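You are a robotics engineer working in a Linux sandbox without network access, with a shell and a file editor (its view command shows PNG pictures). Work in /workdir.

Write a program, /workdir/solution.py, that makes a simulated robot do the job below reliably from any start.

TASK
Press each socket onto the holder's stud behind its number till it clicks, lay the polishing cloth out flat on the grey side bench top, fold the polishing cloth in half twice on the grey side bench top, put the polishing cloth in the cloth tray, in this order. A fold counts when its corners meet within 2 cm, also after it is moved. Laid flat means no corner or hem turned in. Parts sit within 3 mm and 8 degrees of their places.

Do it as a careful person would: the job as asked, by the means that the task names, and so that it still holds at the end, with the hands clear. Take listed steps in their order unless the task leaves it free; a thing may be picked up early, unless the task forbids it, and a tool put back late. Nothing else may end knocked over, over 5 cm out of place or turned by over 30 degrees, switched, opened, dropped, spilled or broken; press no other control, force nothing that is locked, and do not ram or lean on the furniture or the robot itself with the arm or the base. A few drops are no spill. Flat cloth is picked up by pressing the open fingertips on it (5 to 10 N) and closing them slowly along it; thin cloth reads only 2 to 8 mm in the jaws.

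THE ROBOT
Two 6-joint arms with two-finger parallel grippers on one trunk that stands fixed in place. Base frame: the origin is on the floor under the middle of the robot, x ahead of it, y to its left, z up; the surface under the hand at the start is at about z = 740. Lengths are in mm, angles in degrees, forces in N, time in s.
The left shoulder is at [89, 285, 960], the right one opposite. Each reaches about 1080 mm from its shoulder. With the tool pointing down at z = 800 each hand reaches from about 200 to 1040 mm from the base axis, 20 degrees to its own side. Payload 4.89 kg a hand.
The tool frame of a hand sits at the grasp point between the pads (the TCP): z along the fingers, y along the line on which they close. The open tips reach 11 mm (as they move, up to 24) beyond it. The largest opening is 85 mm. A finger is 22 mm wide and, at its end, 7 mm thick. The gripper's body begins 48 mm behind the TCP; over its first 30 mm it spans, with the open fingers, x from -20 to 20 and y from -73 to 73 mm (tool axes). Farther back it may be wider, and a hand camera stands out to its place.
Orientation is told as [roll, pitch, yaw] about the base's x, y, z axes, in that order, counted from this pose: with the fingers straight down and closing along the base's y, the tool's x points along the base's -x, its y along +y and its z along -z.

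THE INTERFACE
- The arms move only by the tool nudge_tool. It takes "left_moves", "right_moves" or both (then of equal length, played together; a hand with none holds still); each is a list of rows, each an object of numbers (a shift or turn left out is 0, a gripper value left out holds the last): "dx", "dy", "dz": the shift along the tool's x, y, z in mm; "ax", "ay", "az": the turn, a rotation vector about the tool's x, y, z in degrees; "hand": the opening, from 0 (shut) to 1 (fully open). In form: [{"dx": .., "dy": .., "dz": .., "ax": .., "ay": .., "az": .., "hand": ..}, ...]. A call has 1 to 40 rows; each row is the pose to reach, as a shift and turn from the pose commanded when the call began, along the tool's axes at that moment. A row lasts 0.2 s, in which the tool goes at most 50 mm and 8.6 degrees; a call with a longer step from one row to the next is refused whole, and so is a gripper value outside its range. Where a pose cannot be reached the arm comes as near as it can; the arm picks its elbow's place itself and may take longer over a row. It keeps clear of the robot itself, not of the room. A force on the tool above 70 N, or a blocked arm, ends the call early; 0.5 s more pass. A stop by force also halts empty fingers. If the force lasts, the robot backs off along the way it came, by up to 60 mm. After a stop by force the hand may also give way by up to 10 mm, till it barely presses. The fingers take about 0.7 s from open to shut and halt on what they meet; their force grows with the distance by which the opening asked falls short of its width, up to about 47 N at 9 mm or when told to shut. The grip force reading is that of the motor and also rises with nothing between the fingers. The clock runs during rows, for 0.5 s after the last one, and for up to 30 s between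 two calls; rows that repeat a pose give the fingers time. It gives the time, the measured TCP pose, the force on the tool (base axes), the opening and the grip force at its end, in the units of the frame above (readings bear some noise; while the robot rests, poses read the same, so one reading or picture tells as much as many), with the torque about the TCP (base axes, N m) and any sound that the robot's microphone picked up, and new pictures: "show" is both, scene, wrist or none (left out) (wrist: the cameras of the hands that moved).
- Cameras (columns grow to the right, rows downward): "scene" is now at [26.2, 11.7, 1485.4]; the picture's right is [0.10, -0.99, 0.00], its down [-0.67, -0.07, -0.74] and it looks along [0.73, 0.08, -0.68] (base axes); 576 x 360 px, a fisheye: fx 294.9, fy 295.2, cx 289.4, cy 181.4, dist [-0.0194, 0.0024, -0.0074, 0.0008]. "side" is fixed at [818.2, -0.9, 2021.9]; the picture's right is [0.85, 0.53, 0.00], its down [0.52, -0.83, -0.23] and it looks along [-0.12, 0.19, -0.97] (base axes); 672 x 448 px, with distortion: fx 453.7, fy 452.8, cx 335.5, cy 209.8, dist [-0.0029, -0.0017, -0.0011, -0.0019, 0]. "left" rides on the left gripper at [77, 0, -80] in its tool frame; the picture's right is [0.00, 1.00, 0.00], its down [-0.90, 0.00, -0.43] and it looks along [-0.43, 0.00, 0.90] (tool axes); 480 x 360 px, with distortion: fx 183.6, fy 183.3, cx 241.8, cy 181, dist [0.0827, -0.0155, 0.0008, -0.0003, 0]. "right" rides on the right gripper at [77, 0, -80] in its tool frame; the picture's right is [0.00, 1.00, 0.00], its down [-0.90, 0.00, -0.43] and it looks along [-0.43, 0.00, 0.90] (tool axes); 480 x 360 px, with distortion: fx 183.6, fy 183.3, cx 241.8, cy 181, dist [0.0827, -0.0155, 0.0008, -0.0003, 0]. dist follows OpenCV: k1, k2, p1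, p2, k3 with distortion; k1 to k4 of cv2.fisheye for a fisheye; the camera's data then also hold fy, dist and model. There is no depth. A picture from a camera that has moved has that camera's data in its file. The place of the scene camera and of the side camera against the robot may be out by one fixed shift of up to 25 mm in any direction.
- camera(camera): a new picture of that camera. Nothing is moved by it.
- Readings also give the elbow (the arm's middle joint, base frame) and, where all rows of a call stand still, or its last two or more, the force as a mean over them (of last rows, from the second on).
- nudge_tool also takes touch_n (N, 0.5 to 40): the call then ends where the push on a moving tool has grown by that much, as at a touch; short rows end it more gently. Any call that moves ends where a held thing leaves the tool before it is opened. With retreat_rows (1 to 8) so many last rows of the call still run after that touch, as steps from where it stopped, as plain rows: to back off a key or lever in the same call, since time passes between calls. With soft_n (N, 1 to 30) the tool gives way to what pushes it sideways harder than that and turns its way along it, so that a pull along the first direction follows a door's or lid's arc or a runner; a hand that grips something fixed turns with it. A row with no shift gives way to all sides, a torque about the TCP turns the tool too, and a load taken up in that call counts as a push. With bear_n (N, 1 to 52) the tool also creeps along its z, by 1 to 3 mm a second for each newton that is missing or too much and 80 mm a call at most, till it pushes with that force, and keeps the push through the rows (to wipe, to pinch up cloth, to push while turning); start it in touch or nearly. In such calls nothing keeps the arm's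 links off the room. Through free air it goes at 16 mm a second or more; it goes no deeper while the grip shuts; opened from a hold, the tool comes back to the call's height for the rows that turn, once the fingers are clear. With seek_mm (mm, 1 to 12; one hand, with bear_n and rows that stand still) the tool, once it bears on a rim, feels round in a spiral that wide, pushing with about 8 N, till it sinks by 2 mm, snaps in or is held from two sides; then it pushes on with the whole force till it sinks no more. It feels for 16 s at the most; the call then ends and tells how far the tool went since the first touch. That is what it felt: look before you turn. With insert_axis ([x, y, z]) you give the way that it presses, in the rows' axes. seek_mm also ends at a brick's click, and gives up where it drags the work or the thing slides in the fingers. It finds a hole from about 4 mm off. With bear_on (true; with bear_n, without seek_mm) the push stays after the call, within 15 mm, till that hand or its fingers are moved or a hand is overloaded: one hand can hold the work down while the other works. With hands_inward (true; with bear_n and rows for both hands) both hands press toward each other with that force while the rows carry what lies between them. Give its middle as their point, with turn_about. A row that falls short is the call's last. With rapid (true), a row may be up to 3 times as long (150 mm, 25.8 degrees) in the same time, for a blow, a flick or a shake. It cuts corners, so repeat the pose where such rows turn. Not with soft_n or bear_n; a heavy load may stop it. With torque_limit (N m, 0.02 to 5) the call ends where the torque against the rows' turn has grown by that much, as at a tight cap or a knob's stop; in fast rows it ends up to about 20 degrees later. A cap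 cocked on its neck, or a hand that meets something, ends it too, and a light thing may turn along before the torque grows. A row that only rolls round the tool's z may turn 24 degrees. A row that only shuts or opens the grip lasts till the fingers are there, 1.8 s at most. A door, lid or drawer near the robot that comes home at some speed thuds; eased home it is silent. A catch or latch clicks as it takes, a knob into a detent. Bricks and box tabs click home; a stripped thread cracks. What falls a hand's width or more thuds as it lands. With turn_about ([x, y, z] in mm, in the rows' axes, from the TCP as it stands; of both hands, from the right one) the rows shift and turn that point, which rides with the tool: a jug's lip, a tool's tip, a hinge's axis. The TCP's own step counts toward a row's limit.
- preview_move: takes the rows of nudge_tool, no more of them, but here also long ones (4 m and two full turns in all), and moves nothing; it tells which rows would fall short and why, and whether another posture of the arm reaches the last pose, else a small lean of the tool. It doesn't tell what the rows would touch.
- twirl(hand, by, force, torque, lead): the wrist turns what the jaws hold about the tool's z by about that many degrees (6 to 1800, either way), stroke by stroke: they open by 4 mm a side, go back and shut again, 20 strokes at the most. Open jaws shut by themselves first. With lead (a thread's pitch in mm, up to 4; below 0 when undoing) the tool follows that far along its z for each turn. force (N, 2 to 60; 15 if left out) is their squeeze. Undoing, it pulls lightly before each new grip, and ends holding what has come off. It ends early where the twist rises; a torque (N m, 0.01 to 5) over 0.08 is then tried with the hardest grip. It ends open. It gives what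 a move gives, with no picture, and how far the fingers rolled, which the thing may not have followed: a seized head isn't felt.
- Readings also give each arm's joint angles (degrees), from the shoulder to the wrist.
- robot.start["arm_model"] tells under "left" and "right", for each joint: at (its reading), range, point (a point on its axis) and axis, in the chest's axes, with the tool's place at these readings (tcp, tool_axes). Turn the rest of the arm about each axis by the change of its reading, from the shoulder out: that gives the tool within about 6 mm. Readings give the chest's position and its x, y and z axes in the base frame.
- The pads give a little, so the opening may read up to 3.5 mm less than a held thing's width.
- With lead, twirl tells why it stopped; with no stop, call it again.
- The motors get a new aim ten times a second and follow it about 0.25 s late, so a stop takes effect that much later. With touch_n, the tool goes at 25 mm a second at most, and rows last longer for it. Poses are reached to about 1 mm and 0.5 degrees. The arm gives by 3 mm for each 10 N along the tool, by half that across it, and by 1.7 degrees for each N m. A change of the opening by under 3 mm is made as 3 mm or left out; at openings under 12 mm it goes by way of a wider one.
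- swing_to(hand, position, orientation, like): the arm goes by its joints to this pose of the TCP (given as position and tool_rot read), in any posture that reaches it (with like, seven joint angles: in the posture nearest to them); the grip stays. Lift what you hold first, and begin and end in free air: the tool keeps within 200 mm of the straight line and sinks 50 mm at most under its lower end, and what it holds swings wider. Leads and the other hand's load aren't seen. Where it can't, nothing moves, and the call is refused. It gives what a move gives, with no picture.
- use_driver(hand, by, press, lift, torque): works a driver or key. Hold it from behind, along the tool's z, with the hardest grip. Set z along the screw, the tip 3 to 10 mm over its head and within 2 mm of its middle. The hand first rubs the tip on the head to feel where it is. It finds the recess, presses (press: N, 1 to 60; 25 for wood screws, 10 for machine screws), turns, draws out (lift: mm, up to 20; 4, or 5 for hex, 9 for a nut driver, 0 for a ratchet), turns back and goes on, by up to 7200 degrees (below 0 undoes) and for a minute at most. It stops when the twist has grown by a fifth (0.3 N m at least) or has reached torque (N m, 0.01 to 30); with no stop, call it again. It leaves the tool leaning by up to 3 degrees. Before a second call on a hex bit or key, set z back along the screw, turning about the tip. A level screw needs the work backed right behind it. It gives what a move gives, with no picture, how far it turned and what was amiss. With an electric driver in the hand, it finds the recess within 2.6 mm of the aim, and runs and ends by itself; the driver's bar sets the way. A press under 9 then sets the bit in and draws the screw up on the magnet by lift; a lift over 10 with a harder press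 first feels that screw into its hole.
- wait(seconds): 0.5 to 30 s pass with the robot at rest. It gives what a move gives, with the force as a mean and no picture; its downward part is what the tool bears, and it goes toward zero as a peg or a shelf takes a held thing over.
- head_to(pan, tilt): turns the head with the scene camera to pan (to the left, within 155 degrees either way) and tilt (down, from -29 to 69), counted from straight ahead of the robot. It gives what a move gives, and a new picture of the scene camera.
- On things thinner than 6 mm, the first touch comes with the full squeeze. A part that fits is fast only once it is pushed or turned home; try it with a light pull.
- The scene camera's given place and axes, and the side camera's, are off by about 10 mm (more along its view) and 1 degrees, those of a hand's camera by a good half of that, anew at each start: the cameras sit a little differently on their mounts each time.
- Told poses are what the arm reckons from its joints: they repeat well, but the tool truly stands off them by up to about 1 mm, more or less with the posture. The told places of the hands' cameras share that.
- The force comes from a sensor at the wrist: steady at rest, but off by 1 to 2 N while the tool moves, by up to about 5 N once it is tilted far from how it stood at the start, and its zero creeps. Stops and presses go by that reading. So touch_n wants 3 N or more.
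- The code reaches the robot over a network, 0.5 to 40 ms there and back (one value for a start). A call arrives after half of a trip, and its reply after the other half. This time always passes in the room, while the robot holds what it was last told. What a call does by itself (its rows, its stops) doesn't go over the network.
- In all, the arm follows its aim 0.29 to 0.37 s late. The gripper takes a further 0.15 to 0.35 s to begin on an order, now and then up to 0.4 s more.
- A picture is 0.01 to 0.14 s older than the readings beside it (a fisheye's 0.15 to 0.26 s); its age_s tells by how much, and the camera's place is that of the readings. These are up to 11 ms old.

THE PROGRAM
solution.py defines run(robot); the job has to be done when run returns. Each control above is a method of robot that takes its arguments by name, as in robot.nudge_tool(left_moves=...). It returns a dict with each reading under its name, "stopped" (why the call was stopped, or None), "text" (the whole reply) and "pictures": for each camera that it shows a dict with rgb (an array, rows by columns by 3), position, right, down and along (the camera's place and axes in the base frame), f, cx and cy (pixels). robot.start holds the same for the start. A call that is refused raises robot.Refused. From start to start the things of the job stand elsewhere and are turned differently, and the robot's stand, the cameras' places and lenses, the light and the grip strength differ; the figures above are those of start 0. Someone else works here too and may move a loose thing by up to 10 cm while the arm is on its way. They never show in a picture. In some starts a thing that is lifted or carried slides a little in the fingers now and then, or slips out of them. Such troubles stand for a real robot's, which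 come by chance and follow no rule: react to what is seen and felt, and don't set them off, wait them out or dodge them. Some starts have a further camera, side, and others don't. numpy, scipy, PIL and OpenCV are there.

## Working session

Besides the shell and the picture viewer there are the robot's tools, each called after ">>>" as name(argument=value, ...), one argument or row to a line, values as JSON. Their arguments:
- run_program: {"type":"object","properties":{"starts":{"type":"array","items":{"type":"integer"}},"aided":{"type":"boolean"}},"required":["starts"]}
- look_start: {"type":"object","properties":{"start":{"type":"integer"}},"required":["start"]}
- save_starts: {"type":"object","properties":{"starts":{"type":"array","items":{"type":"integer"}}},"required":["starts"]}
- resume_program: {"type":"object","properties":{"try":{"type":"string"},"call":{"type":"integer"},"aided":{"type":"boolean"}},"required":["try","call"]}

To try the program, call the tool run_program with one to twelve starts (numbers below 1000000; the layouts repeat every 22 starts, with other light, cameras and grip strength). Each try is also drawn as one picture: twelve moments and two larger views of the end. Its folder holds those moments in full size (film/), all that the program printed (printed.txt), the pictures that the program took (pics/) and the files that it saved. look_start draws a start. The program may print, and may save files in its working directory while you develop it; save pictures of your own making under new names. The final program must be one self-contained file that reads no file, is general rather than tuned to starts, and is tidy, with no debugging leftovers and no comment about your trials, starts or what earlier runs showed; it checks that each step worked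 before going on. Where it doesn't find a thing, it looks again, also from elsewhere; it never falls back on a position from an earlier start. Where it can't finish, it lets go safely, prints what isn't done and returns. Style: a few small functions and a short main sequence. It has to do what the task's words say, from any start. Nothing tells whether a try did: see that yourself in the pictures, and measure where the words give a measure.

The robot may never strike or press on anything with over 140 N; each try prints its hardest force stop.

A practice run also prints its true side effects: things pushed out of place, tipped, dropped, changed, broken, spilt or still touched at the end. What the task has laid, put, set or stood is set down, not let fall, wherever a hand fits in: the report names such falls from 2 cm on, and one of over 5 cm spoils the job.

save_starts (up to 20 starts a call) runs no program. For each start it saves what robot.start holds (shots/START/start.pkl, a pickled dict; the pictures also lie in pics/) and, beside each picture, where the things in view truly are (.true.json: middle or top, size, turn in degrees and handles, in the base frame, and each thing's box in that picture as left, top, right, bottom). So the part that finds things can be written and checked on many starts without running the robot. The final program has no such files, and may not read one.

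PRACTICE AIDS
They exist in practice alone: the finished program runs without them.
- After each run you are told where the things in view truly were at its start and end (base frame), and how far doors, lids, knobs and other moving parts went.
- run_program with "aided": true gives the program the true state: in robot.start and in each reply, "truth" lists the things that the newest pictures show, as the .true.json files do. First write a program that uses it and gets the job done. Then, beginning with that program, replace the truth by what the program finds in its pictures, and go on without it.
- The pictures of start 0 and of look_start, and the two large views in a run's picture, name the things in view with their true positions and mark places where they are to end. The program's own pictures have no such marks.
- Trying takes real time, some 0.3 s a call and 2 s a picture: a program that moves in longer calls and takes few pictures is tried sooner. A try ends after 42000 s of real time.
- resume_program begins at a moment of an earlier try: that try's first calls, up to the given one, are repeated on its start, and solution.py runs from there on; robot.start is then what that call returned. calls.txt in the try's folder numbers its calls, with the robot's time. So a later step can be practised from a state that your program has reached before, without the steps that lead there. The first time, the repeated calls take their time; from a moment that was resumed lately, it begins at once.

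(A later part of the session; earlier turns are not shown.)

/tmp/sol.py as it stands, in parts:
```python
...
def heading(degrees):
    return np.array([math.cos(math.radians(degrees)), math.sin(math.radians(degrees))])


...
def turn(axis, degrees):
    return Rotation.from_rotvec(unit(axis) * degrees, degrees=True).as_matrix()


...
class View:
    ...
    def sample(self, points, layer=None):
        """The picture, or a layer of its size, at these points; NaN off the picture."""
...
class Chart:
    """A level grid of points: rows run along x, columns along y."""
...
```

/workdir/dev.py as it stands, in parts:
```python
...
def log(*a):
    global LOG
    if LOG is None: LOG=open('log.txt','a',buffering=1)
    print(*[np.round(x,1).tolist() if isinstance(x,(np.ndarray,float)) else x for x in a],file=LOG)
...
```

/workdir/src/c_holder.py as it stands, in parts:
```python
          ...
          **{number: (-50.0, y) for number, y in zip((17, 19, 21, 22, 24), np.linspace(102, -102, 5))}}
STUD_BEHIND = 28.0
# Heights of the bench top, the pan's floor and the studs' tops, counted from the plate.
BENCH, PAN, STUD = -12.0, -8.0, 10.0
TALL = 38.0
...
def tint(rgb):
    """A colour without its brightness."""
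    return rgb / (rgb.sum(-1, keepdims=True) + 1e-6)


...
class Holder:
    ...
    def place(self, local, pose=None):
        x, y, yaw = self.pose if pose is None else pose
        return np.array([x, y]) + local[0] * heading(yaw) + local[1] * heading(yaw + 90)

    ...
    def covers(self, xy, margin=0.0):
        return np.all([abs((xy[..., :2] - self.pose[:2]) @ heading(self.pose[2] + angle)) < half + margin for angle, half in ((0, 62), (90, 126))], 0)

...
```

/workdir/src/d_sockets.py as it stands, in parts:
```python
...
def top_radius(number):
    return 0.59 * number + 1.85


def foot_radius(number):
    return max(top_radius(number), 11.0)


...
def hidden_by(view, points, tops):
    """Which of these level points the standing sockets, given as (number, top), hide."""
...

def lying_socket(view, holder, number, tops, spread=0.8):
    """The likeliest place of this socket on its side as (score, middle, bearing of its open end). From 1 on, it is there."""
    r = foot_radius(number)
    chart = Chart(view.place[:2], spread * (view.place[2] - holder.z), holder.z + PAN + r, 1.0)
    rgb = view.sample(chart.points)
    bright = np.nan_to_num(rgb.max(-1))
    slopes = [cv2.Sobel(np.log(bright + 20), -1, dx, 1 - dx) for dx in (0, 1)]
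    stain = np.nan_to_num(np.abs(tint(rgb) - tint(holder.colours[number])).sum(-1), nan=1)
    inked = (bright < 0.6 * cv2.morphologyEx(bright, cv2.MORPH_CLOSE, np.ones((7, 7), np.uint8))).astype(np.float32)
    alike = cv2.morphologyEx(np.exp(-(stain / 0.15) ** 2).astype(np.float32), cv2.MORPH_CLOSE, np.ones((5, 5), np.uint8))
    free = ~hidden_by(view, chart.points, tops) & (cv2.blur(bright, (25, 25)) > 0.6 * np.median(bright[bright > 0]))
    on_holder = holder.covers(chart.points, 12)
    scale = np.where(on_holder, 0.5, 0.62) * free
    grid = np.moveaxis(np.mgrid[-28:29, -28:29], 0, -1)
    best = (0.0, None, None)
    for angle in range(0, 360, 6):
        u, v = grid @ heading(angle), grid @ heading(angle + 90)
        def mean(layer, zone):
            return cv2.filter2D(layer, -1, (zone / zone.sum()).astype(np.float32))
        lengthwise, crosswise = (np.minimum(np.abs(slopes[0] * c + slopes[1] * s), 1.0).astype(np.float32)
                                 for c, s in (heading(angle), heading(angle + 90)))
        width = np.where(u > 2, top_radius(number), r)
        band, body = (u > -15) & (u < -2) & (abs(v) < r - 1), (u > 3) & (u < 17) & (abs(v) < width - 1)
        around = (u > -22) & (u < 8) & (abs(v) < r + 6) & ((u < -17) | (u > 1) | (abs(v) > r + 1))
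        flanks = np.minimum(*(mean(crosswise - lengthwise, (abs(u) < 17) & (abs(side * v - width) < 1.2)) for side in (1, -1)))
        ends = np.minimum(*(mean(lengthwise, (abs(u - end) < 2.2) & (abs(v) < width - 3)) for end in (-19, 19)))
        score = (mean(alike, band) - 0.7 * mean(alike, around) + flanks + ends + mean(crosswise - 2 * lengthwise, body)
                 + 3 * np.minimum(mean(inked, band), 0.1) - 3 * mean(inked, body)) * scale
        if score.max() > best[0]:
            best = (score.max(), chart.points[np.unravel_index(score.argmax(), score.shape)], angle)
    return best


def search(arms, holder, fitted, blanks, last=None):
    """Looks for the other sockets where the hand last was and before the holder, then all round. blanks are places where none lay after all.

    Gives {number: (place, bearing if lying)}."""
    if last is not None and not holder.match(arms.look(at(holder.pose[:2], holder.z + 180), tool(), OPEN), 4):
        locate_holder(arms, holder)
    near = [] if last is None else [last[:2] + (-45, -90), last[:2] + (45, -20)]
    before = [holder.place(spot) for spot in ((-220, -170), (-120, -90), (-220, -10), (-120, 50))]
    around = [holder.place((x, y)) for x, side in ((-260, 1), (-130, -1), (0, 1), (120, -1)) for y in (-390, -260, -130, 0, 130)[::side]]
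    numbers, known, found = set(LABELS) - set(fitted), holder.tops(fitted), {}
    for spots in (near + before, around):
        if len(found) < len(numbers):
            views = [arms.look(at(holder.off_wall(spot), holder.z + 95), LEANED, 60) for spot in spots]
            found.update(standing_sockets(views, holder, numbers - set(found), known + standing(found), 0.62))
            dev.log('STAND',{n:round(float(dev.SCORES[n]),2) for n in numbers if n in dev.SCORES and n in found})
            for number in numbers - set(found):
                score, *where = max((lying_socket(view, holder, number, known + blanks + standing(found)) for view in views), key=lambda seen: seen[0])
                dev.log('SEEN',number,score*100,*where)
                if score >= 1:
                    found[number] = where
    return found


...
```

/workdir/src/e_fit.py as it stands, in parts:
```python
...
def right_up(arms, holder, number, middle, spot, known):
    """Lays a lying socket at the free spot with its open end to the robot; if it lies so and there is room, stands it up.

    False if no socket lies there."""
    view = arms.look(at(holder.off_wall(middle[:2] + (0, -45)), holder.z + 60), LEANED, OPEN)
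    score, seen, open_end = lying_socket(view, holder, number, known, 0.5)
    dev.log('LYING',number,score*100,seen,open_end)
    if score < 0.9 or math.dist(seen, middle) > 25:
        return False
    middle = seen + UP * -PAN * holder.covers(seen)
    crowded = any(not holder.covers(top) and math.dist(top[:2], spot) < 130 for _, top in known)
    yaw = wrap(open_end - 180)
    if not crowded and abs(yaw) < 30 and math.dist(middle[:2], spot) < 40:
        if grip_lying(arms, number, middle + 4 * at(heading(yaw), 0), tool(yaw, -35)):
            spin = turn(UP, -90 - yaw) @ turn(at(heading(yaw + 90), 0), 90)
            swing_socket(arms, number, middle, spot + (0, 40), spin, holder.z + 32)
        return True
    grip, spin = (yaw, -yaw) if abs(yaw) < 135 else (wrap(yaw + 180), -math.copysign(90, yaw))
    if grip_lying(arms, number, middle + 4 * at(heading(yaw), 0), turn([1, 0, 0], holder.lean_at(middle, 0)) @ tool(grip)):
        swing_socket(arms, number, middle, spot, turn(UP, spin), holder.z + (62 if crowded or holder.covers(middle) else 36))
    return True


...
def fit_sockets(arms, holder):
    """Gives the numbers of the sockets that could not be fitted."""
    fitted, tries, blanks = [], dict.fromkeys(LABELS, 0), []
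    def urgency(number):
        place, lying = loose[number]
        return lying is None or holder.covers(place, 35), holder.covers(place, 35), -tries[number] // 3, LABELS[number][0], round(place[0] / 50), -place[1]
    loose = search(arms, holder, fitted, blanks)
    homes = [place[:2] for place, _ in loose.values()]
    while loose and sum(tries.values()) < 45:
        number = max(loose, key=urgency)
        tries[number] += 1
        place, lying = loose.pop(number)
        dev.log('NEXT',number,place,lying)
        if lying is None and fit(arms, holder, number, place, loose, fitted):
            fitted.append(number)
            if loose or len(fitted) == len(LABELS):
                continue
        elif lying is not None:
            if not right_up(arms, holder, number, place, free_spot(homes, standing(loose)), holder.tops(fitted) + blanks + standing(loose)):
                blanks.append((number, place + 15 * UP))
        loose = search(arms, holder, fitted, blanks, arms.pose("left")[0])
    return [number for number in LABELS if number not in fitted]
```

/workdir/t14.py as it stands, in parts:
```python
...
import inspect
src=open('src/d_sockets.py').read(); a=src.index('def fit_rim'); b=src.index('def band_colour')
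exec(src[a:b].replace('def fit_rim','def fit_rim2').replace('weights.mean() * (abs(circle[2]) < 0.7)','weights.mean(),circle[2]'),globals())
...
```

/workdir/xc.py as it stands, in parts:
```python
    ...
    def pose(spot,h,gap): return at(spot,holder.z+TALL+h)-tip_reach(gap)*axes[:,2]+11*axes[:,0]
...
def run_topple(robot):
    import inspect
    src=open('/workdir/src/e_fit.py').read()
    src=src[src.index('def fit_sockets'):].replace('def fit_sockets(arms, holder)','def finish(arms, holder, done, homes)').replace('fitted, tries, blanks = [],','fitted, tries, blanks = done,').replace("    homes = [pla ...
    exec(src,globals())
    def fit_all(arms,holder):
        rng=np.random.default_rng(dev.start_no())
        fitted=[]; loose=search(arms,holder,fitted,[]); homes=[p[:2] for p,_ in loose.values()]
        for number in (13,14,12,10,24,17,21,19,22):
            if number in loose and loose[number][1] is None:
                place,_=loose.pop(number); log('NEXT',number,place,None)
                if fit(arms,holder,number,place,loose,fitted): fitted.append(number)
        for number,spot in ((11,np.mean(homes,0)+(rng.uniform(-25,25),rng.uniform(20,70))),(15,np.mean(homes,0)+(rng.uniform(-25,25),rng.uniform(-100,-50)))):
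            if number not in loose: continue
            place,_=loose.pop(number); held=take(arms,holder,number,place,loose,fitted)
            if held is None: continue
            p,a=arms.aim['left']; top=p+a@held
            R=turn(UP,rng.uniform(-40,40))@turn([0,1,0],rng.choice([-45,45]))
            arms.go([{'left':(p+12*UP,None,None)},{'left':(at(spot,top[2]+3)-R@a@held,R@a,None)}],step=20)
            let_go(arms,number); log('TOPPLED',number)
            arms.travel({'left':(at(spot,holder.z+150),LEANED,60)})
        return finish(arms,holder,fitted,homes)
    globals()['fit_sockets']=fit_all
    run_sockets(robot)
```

```bash
cd /workdir && python - <<'E'
import re
p='src/d_sockets.py'; s=open(p).read()
a=s.index('def lying_socket'); b=s.index('def search')
s=s[:a]+'''def lying_socket(view, holder, number, tops, spread=0.8):
    """The likeliest place of this socket on its side as (score, middle, bearing of its open end). From 1 on, it is there.

    It shows as a printed band of its colour and a bright, unprinted body, with straight flanks and ends, on plain grey ground."""
    r = foot_radius(number)
    chart = Chart(view.place[:2], spread * (view.place[2] - holder.z), holder.z + PAN + r, 1.0)
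    rgb = view.sample(chart.points)
    bright = np.nan_to_num(rgb.max(-1))
    light = bright / np.median(bright[bright > 0])
    slopes = [cv2.Sobel(np.log(bright + 20), -1, dx, 1 - dx) for dx in (0, 1)]
    stain, hue = (np.nan_to_num(np.abs(tint(rgb) - tint(holder.colours[label])).sum(-1), nan=1) for label in (number, GREY_LABEL))
    inked = bright < 0.6 * cv2.morphologyEx(bright, cv2.MORPH_CLOSE, np.ones((7, 7), np.uint8))
    alike = cv2.morphologyEx(np.exp(-(stain / 0.15) ** 2).astype(np.float32), cv2.MORPH_CLOSE, np.ones((5, 5), np.uint8))
    plain = (np.hypot(*slopes) < 0.25) & (light > 0.6) & (hue < 0.1)
    scale = np.where(holder.covers(chart.points, 12), 0.85, 1) * ~hidden_by(view, chart.points, tops) * (cv2.blur(light, (25, 25)) > 0.6)
    grid = np.moveaxis(np.mgrid[-36:37, -36:37], 0, -1)
    def mean(layer, zone):
        return cv2.filter2D(layer.astype(np.float32), -1, (zone / zone.sum()).astype(np.float32))
    best = (0.0, None, None)
    for angle in range(0, 360, 6):
        u, v = grid @ heading(angle), grid @ heading(angle + 90)
        lengthwise, crosswise = (np.minimum(np.abs(slopes[0] * c + slopes[1] * s), 1.0) for c, s in (heading(angle), heading(angle + 90)))
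        width = np.where(u > 2, top_radius(number), r)
        band, body = (u > -15) & (u < -2) & (abs(v) < r - 1), (u > 3) & (u < 17) & (abs(v) < width - 1)
        around = (u > -22) & (u < 8) & (abs(v) < r + 6) & ((u < -17) | (u > 1) | (abs(v) > r + 1))
        ground = (abs(u) < 31) & (abs(v) < r + 12) & ((abs(u) > 23) | (abs(v) > r + 4))
        flanks = np.minimum(*(mean(crosswise - lengthwise, (abs(u) < 17) & (abs(side * v - width) < 1.2)) for side in (1, -1)))
        ends = np.minimum(*(mean(lengthwise, (abs(u - end) < 2.2) & (abs(v) < width - 3)) for end in (-19, 19)))
        printed = 3 * np.minimum(mean(inked, band), 0.1) + np.minimum(mean(crosswise, band), mean(lengthwise, band))
        shape = mean(alike, band) - 0.7 * mean(alike, around) + printed + flanks + ends + mean(crosswise - 2 * lengthwise - 3 * inked, body)
        score = (0.35 * shape + 0.25 * np.minimum(mean(light, body), 1.2) + 0.2 * mean(plain, ground)) * scale
        if score.max() > best[0]:
            best = (score.max(), chart.points[np.unravel_index(score.argmax(), score.shape)], angle)
    return best


'''+s[b:]
open(p,'w').write(s)
p='src/c_holder.py'; s=open(p).read()
s=s.replace("STUD_BEHIND = 28.0\n","STUD_BEHIND = 28.0\nGREY_LABEL = 11\n"); open(p,'w').write(s)
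p='src/e_fit.py'; s=open(p).read()
s=s.replace("if score < 0.9 or math.dist(seen, middle) > 25:","if score < 0.95 or math.dist(seen, middle) > 25:")
s=s.replace("""        loose = search(arms, holder, fitted, blanks, arms.pose("left")[0])
""","""        loose = search(arms, holder, fitted, blanks, arms.pose("left")[0])
        if blanks and not loose:
            blanks.clear()
            loose = search(arms, holder, fitted, blanks)
""")
open(p,'w').write(s)
E
(python t23.py runs/056_start69 11 250 > /tmp/a.txt &) ; time python t23.py runs/056_start68 11 250; sleep 45; cat /tmp/a.txt
```

```text
{11: [141.0, 136.0, 136.0], 15: [193.0, 182.0, 175.0]}
256 0.8 0.86 [663. 412. 756.] 12 
258 0.8 0.92 [594. 507. 756.] 258 
260 0.8 0.93 [598. 537. 756.] 78 TRUE
262 0.8 1.18 [599. 534. 756.] 72 TRUE
286 0.5 1.04 [599. 534. 756.] 72 TRUE
290 0.8 0.94 [599. 310. 756.] 0 
292 0.8 1.14 [599. 535. 756.] 72 TRUE
294 0.8 0.84 [700. 294. 756.] 186 
296 0.8 0.92 [603. 530. 756.] 84 TRUE
298 0.8 0.95 [600. 536. 756.] 72 TRUE
300 0.8 1.19 [598. 532. 756.] 72 TRUE
302 0.8 0.85 [720. 165. 756.] 228 
304 0.8 0.93 [707. 161. 756.] 258 
306 0.8 0.9 [638. 291. 756.] 0 
308 0.8 0.9 [600. 537. 756.] 78 TRUE
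310 0.8 1.0 [598. 534. 756.] 78 TRUE
312 0.8 1.1 [598. 533. 756.] 72 TRUE
314 0.8 1.16 [599. 536. 756.] 72 TRUE
316 0.8 0.92 [746. 318. 756.] 240 
318 0.8 0.91 [769. 139. 756.] 6 
320 0.8 0.86 [765.  18. 756.] 342 
322 0.8 0.81 [963.   5. 756.] 168 
324 0.8 0.87 [726. 302. 756.] 90 
326 0.8 0.81 [815. 315. 756.] 222 
328 0.8 0.78 [904. 407. 756.] 354 
330 0.8 0.79 [905. 538. 756.] 354 
332 0.8 0.75 [1031.  526.  756.] 0 
334 0.8 0.8 [824. 293. 756.] 258 
336 0.8 0.79 [1010.  292.  756.] 78 
{11: [157.0, 156.0, 169.0], 15: [233.0, 229.0, 233.0]}
256 0.8 1.09 [652. 207. 756.] 348 
258 0.8 0.95 [647. 417. 756.] 96 TRUE
260 0.8 0.93 [650. 428. 756.] 48 TRUE
262 0.8 1.05 [647. 422. 756.] 42 TRUE
264 0.8 0.99 [711.  30. 756.] 120 
266 0.8 1.07 [655. 212. 756.] 348 
268 0.8 1.08 [655. 208. 756.] 342 
270 0.8 0.9 [650. 430. 756.] 48 TRUE
272 0.8 0.85 [719. 446. 756.] 270 
274 0.8 0.9 [646. 423. 756.] 42 TRUE
276 0.8 1.04 [648. 425. 756.] 36 TRUE
278 0.8 1.26 [648. 211. 756.] 348 
280 0.8 1.15 [650. 210. 756.] 342 
282 0.8 0.82 [739.  -5. 756.] 0 
287 0.8 0.84 [676. 198. 756.] 330 
289 0.8 0.8 [754. 106. 756.] 90 
291 0.8 0.83 [660. 438. 756.] 90 
293 0.8 0.94 [660. 421. 756.] 258 
295 0.8 0.75 [1035.  420.  756.] 330 
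297 0.8 0.76 [1031.  307.  756.] 354 
308 0.5 1.2 [650. 208. 756.] 348 
312 0.8 1.1 [652. 213. 756.] 354 
314 0.8 1.24 [649. 208. 756.] 348 
316 0.8 1.11 [652. 207. 756.] 348 
318 0.8 0.95 [647. 422. 756.] 192 TRUE
320 0.8 0.96 [648. 211. 756.] 0 
322 0.8 1.07 [648. 422. 756.] 42 TRUE
324 0.8 1.02 [711.  27. 756.] 126 
326 0.8 1.04 [655. 213. 756.] 348 
328 0.8 1.08 [655. 207. 756.] 342 
330 0.8 0.89 [652. 429. 756.] 36 TRUE
332 0.8 0.83 [721. 437. 756.] 270 
334 0.8 0.87 [626. 354. 756.] 312 
336 0.8 1.07 [647. 425. 756.] 42 TRUE
338 0.8 1.27 [648. 211. 756.] 348 
340 0.8 1.1 [649. 210. 756.] 342 
342 0.8 0.84 [738.  -5. 756.] 0 
345 0.8 0.83 [907. -54. 756.] 228 
347 0.8 0.84 [719. 201. 756.] 78 
349 0.8 0.81 [899. 192. 756.] 78 
351 0.8 0.81 [900. 322. 756.] 78 
353 0.8 0.95 [660. 420. 756.] 264 
355 0.8 0.76 [1030.  438.  756.] 354 
357 0.8 0.76 [1022.  317.  756.] 84 
360 0.8 0.85 [871. 147. 756.] 312 
real	3m5.648s
user	3m3.609s
sys	0m0.271s
```

```bash
cd /workdir && sed -i 's/R=turn(UP,rng.uniform(-40,40))@turn(\[0,1,0\],rng.choice(\[-45,45\]))/R=turn(UP,rng.uniform(-45,10))@turn([1,0,0],42)/; s/top\[2\]+3)-R@a@held/top[2]+rng.uniform(2,12))-R@a@held/' xc.py && python - <<'E'
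import xc,numpy as np
print(np.round(xc.LEANED[:,2],2),np.round((xc.turn([1,0,0],42)@xc.LEANED)[:,2],2))
E
grep -n "turn(\[1,0,0\],42)" xc.py
```

```text
[-0.    0.47 -0.88] [-0.    0.94 -0.34]
97:            R=turn(UP,rng.uniform(-45,10))@turn([1,0,0],42)
```

>>> run_program(
  starts=[67,71,72,73,74,75,76,82],
  aided=true,
)

```text
start 67: the program ran to its end; ended at 953 s after 475 calls; force stops 0; side effects: none; picture: runs/057_start67/film.png
truly, at the start (base frame, mm): ten millimetre socket middle [670.0, 499.0, 763.0], turned -90.0 degrees; eleven millimetre socket middle [730.0, 475.0, 763.0], turned -53.0 degrees; twelve millimetre socket middle [670.0, 353.0, 763.0], turned -16.0 degrees; thirteen millimetre socket middle [748.0, 382.0, 755.0], turned 107.0 degrees; fourteen millimetre socket middle [730.0, 572.0, 763.0], turned 58.0 degrees; fifteen millimetre socket middle [670.0, 402.0, 763.0], turned 95.0 degrees; seventeen millimetre socket middle [730.0, 426.0, 763.0], turned 132.0 degrees; nineteen millimetre socket middle [670.0, 450.0, 763.0], turned 169.0 degrees; twenty-one millimetre socket middle [730.0, 523.0, 763.0], turned -154.0 degrees; twenty-two millimetre socket middle [670.0, 547.0, 763.0], turned -117.0 degrees; twenty-four millimetre socket middle [730.0, 329.0, 763.0], turned -80.0 degrees; polishing cloth middle [800.0, 58.0, 760.0], its own corners [[809.0, 188.0, 741.0], [790.0, 68.0, 741.0], [742.0, -65.0, 741.0], [789.0, -46.0, 752.0]], 20% lying open; grey side bench top top [913.0, 145.0, 740.0], turned -90.0 degrees; cloth tray inside top [772.0, -231.0, 744.0], turned -77.0 degrees; draining pan middle [700.0, 450.0, 746.0], turned -90.0 degrees; cloth tray middle [772.0, -231.0, 757.0], turned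 -77.0 degrees
truly, at the end (base frame, mm): ten millimetre socket middle [907.0, 529.0, 771.0], turned -91.0 degrees; eleven millimetre socket middle [908.0, 487.0, 771.0], turned -180.0 degrees; twelve millimetre socket middle [908.0, 445.0, 771.0], turned -15.0 degrees; thirteen millimetre socket middle [908.0, 403.0, 771.0], turned -111.0 degrees; fourteen millimetre socket middle [908.0, 361.0, 771.0], turned 59.0 degrees; fifteen millimetre socket middle [908.0, 319.0, 771.0], turned -66.0 degrees; seventeen millimetre socket middle [845.0, 526.0, 771.0], turned 132.0 degrees; nineteen millimetre socket middle [846.0, 475.0, 771.0], turned 169.0 degrees; twenty-one millimetre socket middle [846.0, 424.0, 771.0], turned -154.0 degrees; twenty-two millimetre socket middle [846.0, 373.0, 771.0], turned -117.0 degrees; twenty-four millimetre socket middle [846.0, 322.0, 771.0], turned -79.0 degrees; polishing cloth middle [800.0, 58.0, 760.0], its own corners [[809.0, 188.0, 741.0], [790.0, 68.0, 741.0], [742.0, -65.0, 741.0], [789.0, -46.0, 752.0]], 20% lying open; grey side bench top top [913.0, 145.0, 740.0], turned -90.0 degrees; cloth tray inside top [772.0, -231.0, 744.0], turned -77.0 degrees; socket holder middle [868.0, 424.0, 751.0], turned -90.0 degrees; draining pan middle [696.0, 449.0, 746.0], turned -91.0 degrees

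start 71: the program ran to its end; ended at 719 s after 404 calls; force stops 1, the hardest at 137 N; side effects: none; picture: runs/057_start71/film.png
truly, at the start (base frame, mm): ten millimetre socket middle [670.0, 499.0, 763.0], turned -90.0 degrees; eleven millimetre socket middle [730.0, 475.0, 763.0], turned -53.0 degrees; twelve millimetre socket middle [670.0, 353.0, 763.0], turned -16.0 degrees; thirteen millimetre socket middle [730.0, 378.0, 763.0], turned 21.0 degrees; fourteen millimetre socket middle [730.0, 572.0, 763.0], turned 58.0 degrees; fifteen millimetre socket middle [670.0, 402.0, 763.0], turned 95.0 degrees; seventeen millimetre socket middle [730.0, 426.0, 763.0], turned 132.0 degrees; nineteen millimetre socket middle [670.0, 450.0, 763.0], turned 169.0 degrees; twenty-one millimetre socket middle [730.0, 523.0, 763.0], turned -154.0 degrees; twenty-two millimetre socket middle [670.0, 547.0, 763.0], turned -117.0 degrees; twenty-four millimetre socket middle [730.0, 329.0, 763.0], turned -80.0 degrees; polishing cloth middle [800.0, 58.0, 760.0], its own corners [[809.0, 188.0, 741.0], [790.0, 68.0, 741.0], [742.0, -65.0, 741.0], [789.0, -46.0, 752.0]], 20% lying open; grey side bench top top [913.0, 145.0, 740.0], turned -90.0 degrees; cloth tray inside top [765.0, -205.0, 744.0], turned -98.0 degrees; draining pan middle [700.0, 450.0, 746.0], turned -90.0 degrees; cloth tray middle [765.0, -205.0, 757.0], turned -98.0 degrees
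truly, at the end (base frame, mm): ten millimetre socket middle [907.0, 529.0, 771.0], turned -90.0 degrees; eleven millimetre socket middle [907.0, 487.0, 771.0], turned -139.0 degrees; twelve millimetre socket middle [907.0, 445.0, 771.0], turned -16.0 degrees; thirteen millimetre socket middle [907.0, 403.0, 771.0], turned 19.0 degrees; fourteen millimetre socket middle [906.0, 361.0, 771.0], turned 58.0 degrees; fifteen millimetre socket middle [906.0, 319.0, 771.0], turned -74.0 degrees; seventeen millimetre socket middle [845.0, 526.0, 771.0], turned 132.0 degrees; nineteen millimetre socket middle [845.0, 475.0, 771.0], turned 169.0 degrees; twenty-one millimetre socket middle [845.0, 424.0, 771.0], turned -154.0 degrees; twenty-two millimetre socket middle [844.0, 373.0, 771.0], turned -117.0 degrees; twenty-four millimetre socket middle [844.0, 322.0, 771.0], turned -80.0 degrees; polishing cloth middle [800.0, 58.0, 760.0], its own corners [[809.0, 188.0, 741.0], [790.0, 68.0, 741.0], [742.0, -65.0, 741.0], [789.0, -46.0, 752.0]], 20% lying open; grey side bench top top [913.0, 145.0, 740.0], turned -90.0 degrees; cloth tray inside top [765.0, -205.0, 744.0], turned -98.0 degrees; socket holder middle [867.0, 424.0, 751.0], turned -90.0 degrees; draining pan middle [700.0, 450.0, 746.0], turned -90.0 degrees

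start 72: the program ran to its end; ended at 3076 s after 1232 calls; force stops 0; side effects: none; picture: runs/057_start72/film.png
truly, at the start (base frame, mm): ten millimetre socket middle [570.0, 399.0, 763.0], turned -90.0 degrees; eleven millimetre socket middle [630.0, 375.0, 763.0], turned -53.0 degrees; twelve millimetre socket middle [570.0, 254.0, 763.0], turned -16.0 degrees; thirteen millimetre socket middle [630.0, 278.0, 763.0], turned 21.0 degrees; fourteen millimetre socket middle [630.0, 472.0, 763.0], turned 58.0 degrees; fifteen millimetre socket middle [570.0, 302.0, 763.0], turned 95.0 degrees; seventeen millimetre socket middle [630.0, 326.0, 763.0], turned 132.0 degrees; nineteen millimetre socket middle [570.0, 351.0, 763.0], turned 169.0 degrees; twenty-one millimetre socket middle [630.0, 423.0, 763.0], turned -154.0 degrees; twenty-two millimetre socket middle [570.0, 448.0, 763.0], turned -117.0 degrees; twenty-four millimetre socket middle [630.0, 229.0, 763.0], turned -80.0 degrees; polishing cloth middle [693.0, -36.0, 763.0], its own corners [[709.0, 88.0, 741.0], [689.0, -32.0, 741.0], [650.0, -165.0, 751.0], [619.0, -71.0, 773.0]], 18% lying open; grey side bench top top [813.0, 45.0, 740.0], turned -90.0 degrees; cloth tray inside top [679.0, -283.0, 744.0], turned -65.0 degrees; draining pan middle [600.0, 350.0, 746.0], turned -90.0 degrees; cloth tray middle [679.0, -283.0, 757.0], turned -65.0 degrees
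truly, at the end (base frame, mm): ten millimetre socket middle [810.0, 428.0, 771.0], turned -92.0 degrees; eleven millimetre socket middle [590.0, 331.0, 755.0], turned -95.0 degrees; twelve millimetre socket middle [808.0, 344.0, 771.0], turned -18.0 degrees; thirteen millimetre socket middle [806.0, 302.0, 771.0], turned 19.0 degrees; fourteen millimetre socket middle [805.0, 260.0, 771.0], turned 56.0 degrees; fifteen millimetre socket middle [510.0, 523.0, 755.0], turned -86.0 degrees; seventeen millimetre socket middle [748.0, 427.0, 771.0], turned 131.0 degrees; nineteen millimetre socket middle [747.0, 376.0, 771.0], turned 167.0 degrees; twenty-one millimetre socket middle [745.0, 325.0, 771.0], turned -155.0 degrees; twenty-two millimetre socket middle [743.0, 274.0, 771.0], turned -117.0 degrees; twenty-four millimetre socket middle [742.0, 223.0, 771.0], turned -80.0 degrees; polishing cloth middle [693.0, -36.0, 763.0], its own corners [[709.0, 88.0, 741.0], [689.0, -32.0, 741.0], [650.0, -165.0, 751.0], [619.0, -71.0, 773.0]], 18% lying open; grey side bench top top [813.0, 45.0, 740.0], turned -90.0 degrees; cloth tray inside top [679.0, -283.0, 744.0], turned -65.0 degrees; draining pan middle [563.0, 386.0, 746.0], turned -85.0 degrees; socket holder middle [767.0, 324.0, 751.0], turned -92.0 degrees
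Not done sockets [11, 15] are not on their studs

start 73: the program ran to its end; ended at 1862 s after 835 calls; force stops 0; side effects: none; picture: runs/057_start73/film.png
truly, at the start (base frame, mm): ten millimetre socket middle [620.0, 449.0, 763.0], turned -90.0 degrees; eleven millimetre socket middle [680.0, 425.0, 763.0], turned -53.0 degrees; twelve millimetre socket middle [620.0, 303.0, 763.0], turned -16.0 degrees; thirteen millimetre socket middle [680.0, 328.0, 763.0], turned 21.0 degrees; fourteen millimetre socket middle [680.0, 522.0, 763.0], turned 58.0 degrees; fifteen millimetre socket middle [620.0, 352.0, 763.0], turned 95.0 degrees; seventeen millimetre socket middle [680.0, 376.0, 763.0], turned 132.0 degrees; nineteen millimetre socket middle [620.0, 400.0, 763.0], turned 169.0 degrees; twenty-one millimetre socket middle [680.0, 473.0, 763.0], turned -154.0 degrees; twenty-two millimetre socket middle [620.0, 497.0, 763.0], turned -117.0 degrees; twenty-four millimetre socket middle [680.0, 279.0, 763.0], turned -80.0 degrees; polishing cloth middle [750.0, 8.0, 760.0], its own corners [[759.0, 138.0, 741.0], [740.0, 18.0, 741.0], [692.0, -115.0, 741.0], [739.0, -96.0, 752.0]], 20% lying open; grey side bench top top [863.0, 95.0, 740.0], turned -90.0 degrees; cloth tray inside top [722.0, -279.0, 744.0], turned -103.0 degrees; cloth tray middle [722.0, -279.0, 757.0], turned -103.0 degrees; draining pan middle [650.0, 400.0, 746.0], turned -90.0 degrees
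truly, at the end (base frame, mm): ten millimetre socket middle [860.0, 480.0, 771.0], turned -95.0 degrees; eleven millimetre socket middle [860.0, 438.0, 771.0], turned 169.0 degrees; twelve millimetre socket middle [860.0, 396.0, 771.0], turned -17.0 degrees; thirteen millimetre socket middle [860.0, 354.0, 771.0], turned 20.0 degrees; fourteen millimetre socket middle [860.0, 312.0, 771.0], turned -123.0 degrees; fifteen millimetre socket middle [860.0, 270.0, 771.0], turned 78.0 degrees; seventeen millimetre socket middle [798.0, 477.0, 771.0], turned -56.0 degrees; nineteen millimetre socket middle [798.0, 426.0, 771.0], turned 174.0 degrees; twenty-one millimetre socket middle [798.0, 375.0, 771.0], turned -117.0 degrees; twenty-two millimetre socket middle [798.0, 324.0, 771.0], turned -107.0 degrees; twenty-four millimetre socket middle [798.0, 273.0, 771.0], turned -48.0 degrees; polishing cloth middle [750.0, 8.0, 760.0], its own corners [[759.0, 138.0, 741.0], [740.0, 18.0, 741.0], [692.0, -115.0, 741.0], [739.0, -96.0, 752.0]], 20% lying open; grey side bench top top [863.0, 95.0, 740.0], turned -90.0 degrees; cloth tray inside top [722.0, -279.0, 744.0], turned -103.0 degrees; socket holder middle [820.0, 375.0, 751.0], turned -90.0 degrees; draining pan middle [672.0, 377.0, 746.0], turned -95.0 degrees

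start 74: the program ran to its end; ended at 723 s after 404 calls; force stops 0; side effects: none; picture: runs/057_start74/film.png
truly, at the start (base frame, mm): ten millimetre socket middle [570.0, 399.0, 763.0], turned -90.0 degrees; eleven millimetre socket middle [630.0, 375.0, 763.0], turned -53.0 degrees; twelve millimetre socket middle [570.0, 254.0, 763.0], turned -16.0 degrees; thirteen millimetre socket middle [630.0, 278.0, 763.0], turned 21.0 degrees; fourteen millimetre socket middle [630.0, 472.0, 763.0], turned 58.0 degrees; fifteen millimetre socket middle [570.0, 302.0, 763.0], turned 95.0 degrees; seventeen millimetre socket middle [630.0, 326.0, 763.0], turned 132.0 degrees; nineteen millimetre socket middle [570.0, 351.0, 763.0], turned 169.0 degrees; twenty-one millimetre socket middle [630.0, 423.0, 763.0], turned -154.0 degrees; twenty-two millimetre socket middle [570.0, 448.0, 763.0], turned -117.0 degrees; twenty-four millimetre socket middle [630.0, 229.0, 763.0], turned -80.0 degrees; polishing cloth middle [700.0, -42.0, 760.0], its own corners [[709.0, 88.0, 741.0], [689.0, -32.0, 741.0], [641.0, -165.0, 741.0], [686.0, -144.0, 753.0]], 20% lying open; grey side bench top top [813.0, 45.0, 740.0], turned -90.0 degrees; cloth tray inside top [674.0, -311.0, 744.0], turned -59.0 degrees; draining pan middle [600.0, 350.0, 746.0], turned -90.0 degrees; socket holder middle [770.0, 325.0, 751.0], turned -90.0 degrees
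truly, at the end (base frame, mm): ten millimetre socket middle [808.0, 431.0, 771.0], turned -90.0 degrees; eleven millimetre socket middle [808.0, 389.0, 771.0], turned 128.0 degrees; twelve millimetre socket middle [808.0, 347.0, 771.0], turned -15.0 degrees; thirteen millimetre socket middle [808.0, 305.0, 771.0], turned 21.0 degrees; fourteen millimetre socket middle [808.0, 263.0, 771.0], turned 58.0 degrees; fifteen millimetre socket middle [808.0, 221.0, 771.0], turned -42.0 degrees; seventeen millimetre socket middle [746.0, 428.0, 771.0], turned 132.0 degrees; nineteen millimetre socket middle [746.0, 377.0, 771.0], turned 170.0 degrees; twenty-one millimetre socket middle [746.0, 326.0, 771.0], turned -154.0 degrees; twenty-two millimetre socket middle [746.0, 275.0, 771.0], turned -117.0 degrees; twenty-four millimetre socket middle [746.0, 224.0, 771.0], turned -80.0 degrees; polishing cloth middle [700.0, -42.0, 760.0], its own corners [[709.0, 88.0, 741.0], [689.0, -32.0, 741.0], [641.0, -165.0, 741.0], [686.0, -144.0, 753.0]], 20% lying open; grey side bench top top [813.0, 45.0, 740.0], turned -90.0 degrees; cloth tray inside top [674.0, -311.0, 744.0], turned -59.0 degrees; socket holder middle [768.0, 326.0, 751.0], turned -90.0 degrees; draining pan middle [600.0, 350.0, 746.0], turned -90.0 degrees

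start 75: the program ran to its end; ended at 1047 s after 564 calls; force stops 0; side effects: none; picture: runs/057_start75/film.png
truly, at the start (base frame, mm): ten millimetre socket middle [620.0, 399.0, 763.0], turned -90.0 degrees; eleven millimetre socket middle [680.0, 375.0, 763.0], turned -53.0 degrees; twelve millimetre socket middle [620.0, 253.0, 763.0], turned -16.0 degrees; thirteen millimetre socket middle [680.0, 278.0, 763.0], turned 21.0 degrees; fourteen millimetre socket middle [680.0, 472.0, 763.0], turned 58.0 degrees; fifteen millimetre socket middle [620.0, 302.0, 763.0], turned 95.0 degrees; seventeen millimetre socket middle [680.0, 326.0, 763.0], turned 132.0 degrees; nineteen millimetre socket middle [620.0, 350.0, 763.0], turned 169.0 degrees; twenty-one millimetre socket middle [680.0, 423.0, 763.0], turned -154.0 degrees; twenty-two millimetre socket middle [620.0, 447.0, 763.0], turned -117.0 degrees; twenty-four millimetre socket middle [680.0, 229.0, 763.0], turned -80.0 degrees; polishing cloth middle [740.0, -29.0, 763.0], its own corners [[759.0, 88.0, 741.0], [738.0, -32.0, 741.0], [682.0, -153.0, 762.0], [704.0, 32.0, 745.0]], 22% lying open; grey side bench top top [863.0, 45.0, 740.0], turned -90.0 degrees; cloth tray inside top [712.0, -270.0, 744.0], turned -64.0 degrees; cloth tray middle [712.0, -270.0, 757.0], turned -64.0 degrees; draining pan middle [650.0, 350.0, 746.0], turned -90.0 degrees
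truly, at the end (base frame, mm): ten millimetre socket middle [860.0, 429.0, 771.0], turned -90.0 degrees; eleven millimetre socket middle [860.0, 387.0, 771.0], turned -121.0 degrees; twelve millimetre socket middle [860.0, 345.0, 771.0], turned -15.0 degrees; thirteen millimetre socket middle [859.0, 303.0, 771.0], turned 21.0 degrees; fourteen millimetre socket middle [859.0, 261.0, 771.0], turned 58.0 degrees; fifteen millimetre socket middle [858.0, 219.0, 771.0], turned -35.0 degrees; seventeen millimetre socket middle [798.0, 427.0, 771.0], turned 132.0 degrees; nineteen millimetre socket middle [798.0, 376.0, 771.0], turned 169.0 degrees; twenty-one millimetre socket middle [797.0, 325.0, 771.0], turned -154.0 degrees; twenty-two millimetre socket middle [797.0, 274.0, 771.0], turned -118.0 degrees; twenty-four millimetre socket middle [796.0, 223.0, 771.0], turned -80.0 degrees; polishing cloth middle [740.0, -29.0, 763.0], its own corners [[759.0, 88.0, 741.0], [738.0, -32.0, 741.0], [682.0, -153.0, 762.0], [704.0, 32.0, 745.0]], 22% lying open; grey side bench top top [863.0, 45.0, 740.0], turned -90.0 degrees; cloth tray inside top [712.0, -270.0, 744.0], turned -64.0 degrees; socket holder middle [819.0, 325.0, 751.0], turned -91.0 degrees; draining pan middle [650.0, 350.0, 746.0], turned -90.0 degrees

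start 76: the program ran to its end; ended at 732 s after 403 calls; force stops 0; side effects: none; picture: runs/057_start76/film.png
truly, at the start (base frame, mm): ten millimetre socket middle [570.0, 449.0, 763.0], turned -90.0 degrees; eleven millimetre socket middle [630.0, 425.0, 763.0], turned -53.0 degrees; twelve millimetre socket middle [570.0, 304.0, 763.0], turned -16.0 degrees; thirteen millimetre socket middle [630.0, 328.0, 763.0], turned 21.0 degrees; fourteen millimetre socket middle [630.0, 522.0, 763.0], turned 58.0 degrees; fifteen millimetre socket middle [570.0, 352.0, 763.0], turned 95.0 degrees; seventeen millimetre socket middle [630.0, 376.0, 763.0], turned 132.0 degrees; nineteen millimetre socket middle [570.0, 401.0, 763.0], turned 169.0 degrees; twenty-one millimetre socket middle [630.0, 473.0, 763.0], turned -154.0 degrees; twenty-two millimetre socket middle [570.0, 498.0, 763.0], turned -117.0 degrees; twenty-four millimetre socket middle [630.0, 279.0, 763.0], turned -80.0 degrees; polishing cloth middle [703.0, 9.0, 763.0], its own corners [[708.0, 139.0, 741.0], [690.0, 18.0, 741.0], [652.0, -111.0, 745.0], [698.0, -96.0, 783.0]], 19% lying open; grey side bench top top [813.0, 95.0, 740.0], turned -90.0 degrees; cloth tray inside top [683.0, -226.0, 744.0], turned -68.0 degrees; draining pan middle [600.0, 400.0, 746.0], turned -90.0 degrees; cloth tray middle [683.0, -226.0, 757.0], turned -68.0 degrees
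truly, at the end (base frame, mm): ten millimetre socket middle [810.0, 479.0, 771.0], turned -90.0 degrees; eleven millimetre socket middle [810.0, 437.0, 771.0], turned 135.0 degrees; twelve millimetre socket middle [809.0, 395.0, 771.0], turned -15.0 degrees; thirteen millimetre socket middle [809.0, 353.0, 771.0], turned 21.0 degrees; fourteen millimetre socket middle [809.0, 311.0, 771.0], turned 58.0 degrees; fifteen millimetre socket middle [809.0, 269.0, 771.0], turned -101.0 degrees; seventeen millimetre socket middle [748.0, 476.0, 771.0], turned 132.0 degrees; nineteen millimetre socket middle [748.0, 425.0, 771.0], turned 168.0 degrees; twenty-one millimetre socket middle [747.0, 374.0, 771.0], turned -154.0 degrees; twenty-two millimetre socket middle [747.0, 323.0, 771.0], turned -117.0 degrees; twenty-four millimetre socket middle [747.0, 272.0, 771.0], turned -79.0 degrees; polishing cloth middle [703.0, 9.0, 763.0], its own corners [[708.0, 139.0, 741.0], [690.0, 18.0, 741.0], [652.0, -111.0, 745.0], [698.0, -96.0, 783.0]], 19% lying open; grey side bench top top [813.0, 95.0, 740.0], turned -90.0 degrees; cloth tray inside top [683.0, -226.0, 744.0], turned -68.0 degrees; socket holder middle [769.0, 374.0, 751.0], turned -90.0 degrees; draining pan middle [600.0, 400.0, 746.0], turned -90.0 degrees

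start 82: the program ran to its end; ended at 1256 s after 584 calls; force stops 0; side effects: none; picture: runs/057_start82/film.png
truly, at the start (base frame, mm): ten millimetre socket middle [570.0, 499.0, 763.0], turned -90.0 degrees; eleven millimetre socket middle [630.0, 475.0, 763.0], turned -53.0 degrees; twelve millimetre socket middle [570.0, 354.0, 763.0], turned -16.0 degrees; thirteen millimetre socket middle [630.0, 378.0, 763.0], turned 21.0 degrees; fourteen millimetre socket middle [630.0, 572.0, 763.0], turned 58.0 degrees; fifteen millimetre socket middle [570.0, 402.0, 763.0], turned 95.0 degrees; seventeen millimetre socket middle [630.0, 426.0, 763.0], turned 132.0 degrees; nineteen millimetre socket middle [560.0, 446.0, 757.0], turned -75.0 degrees; twenty-one millimetre socket middle [630.0, 523.0, 763.0], turned -154.0 degrees; twenty-two millimetre socket middle [570.0, 548.0, 763.0], turned -117.0 degrees; twenty-four millimetre socket middle [630.0, 329.0, 763.0], turned -80.0 degrees; polishing cloth middle [698.0, 61.0, 762.0], its own corners [[709.0, 188.0, 741.0], [690.0, 68.0, 741.0], [638.0, -51.0, 749.0], [656.0, -25.0, 756.0]], 18% lying open; grey side bench top top [813.0, 145.0, 740.0], turned -90.0 degrees; cloth tray inside top [680.0, -194.0, 744.0], turned -110.0 degrees; draining pan middle [600.0, 450.0, 746.0], turned -90.0 degrees; cloth tray middle [680.0, -194.0, 757.0], turned -110.0 degrees
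truly, at the end (base frame, mm): ten millimetre socket middle [805.0, 528.0, 771.0], turned -90.0 degrees; eleven millimetre socket middle [805.0, 486.0, 771.0], turned 55.0 degrees; twelve millimetre socket middle [805.0, 444.0, 771.0], turned -15.0 degrees; thirteen millimetre socket middle [805.0, 402.0, 771.0], turned 22.0 degrees; fourteen millimetre socket middle [805.0, 360.0, 771.0], turned 58.0 degrees; fifteen millimetre socket middle [806.0, 318.0, 771.0], turned -14.0 degrees; seventeen millimetre socket middle [743.0, 525.0, 771.0], turned 132.0 degrees; nineteen millimetre socket middle [743.0, 474.0, 771.0], turned -37.0 degrees; twenty-one millimetre socket middle [743.0, 423.0, 771.0], turned -153.0 degrees; twenty-two millimetre socket middle [743.0, 372.0, 771.0], turned -117.0 degrees; twenty-four millimetre socket middle [744.0, 321.0, 771.0], turned -79.0 degrees; polishing cloth middle [698.0, 61.0, 762.0], its own corners [[709.0, 188.0, 741.0], [690.0, 68.0, 741.0], [638.0, -51.0, 749.0], [656.0, -25.0, 756.0]], 18% lying open; grey side bench top top [813.0, 145.0, 740.0], turned -90.0 degrees; cloth tray inside top [680.0, -194.0, 744.0], turned -110.0 degrees; socket holder middle [765.0, 423.0, 751.0], turned -90.0 degrees; draining pan middle [606.0, 456.0, 746.0], turned -85.0 degrees
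```

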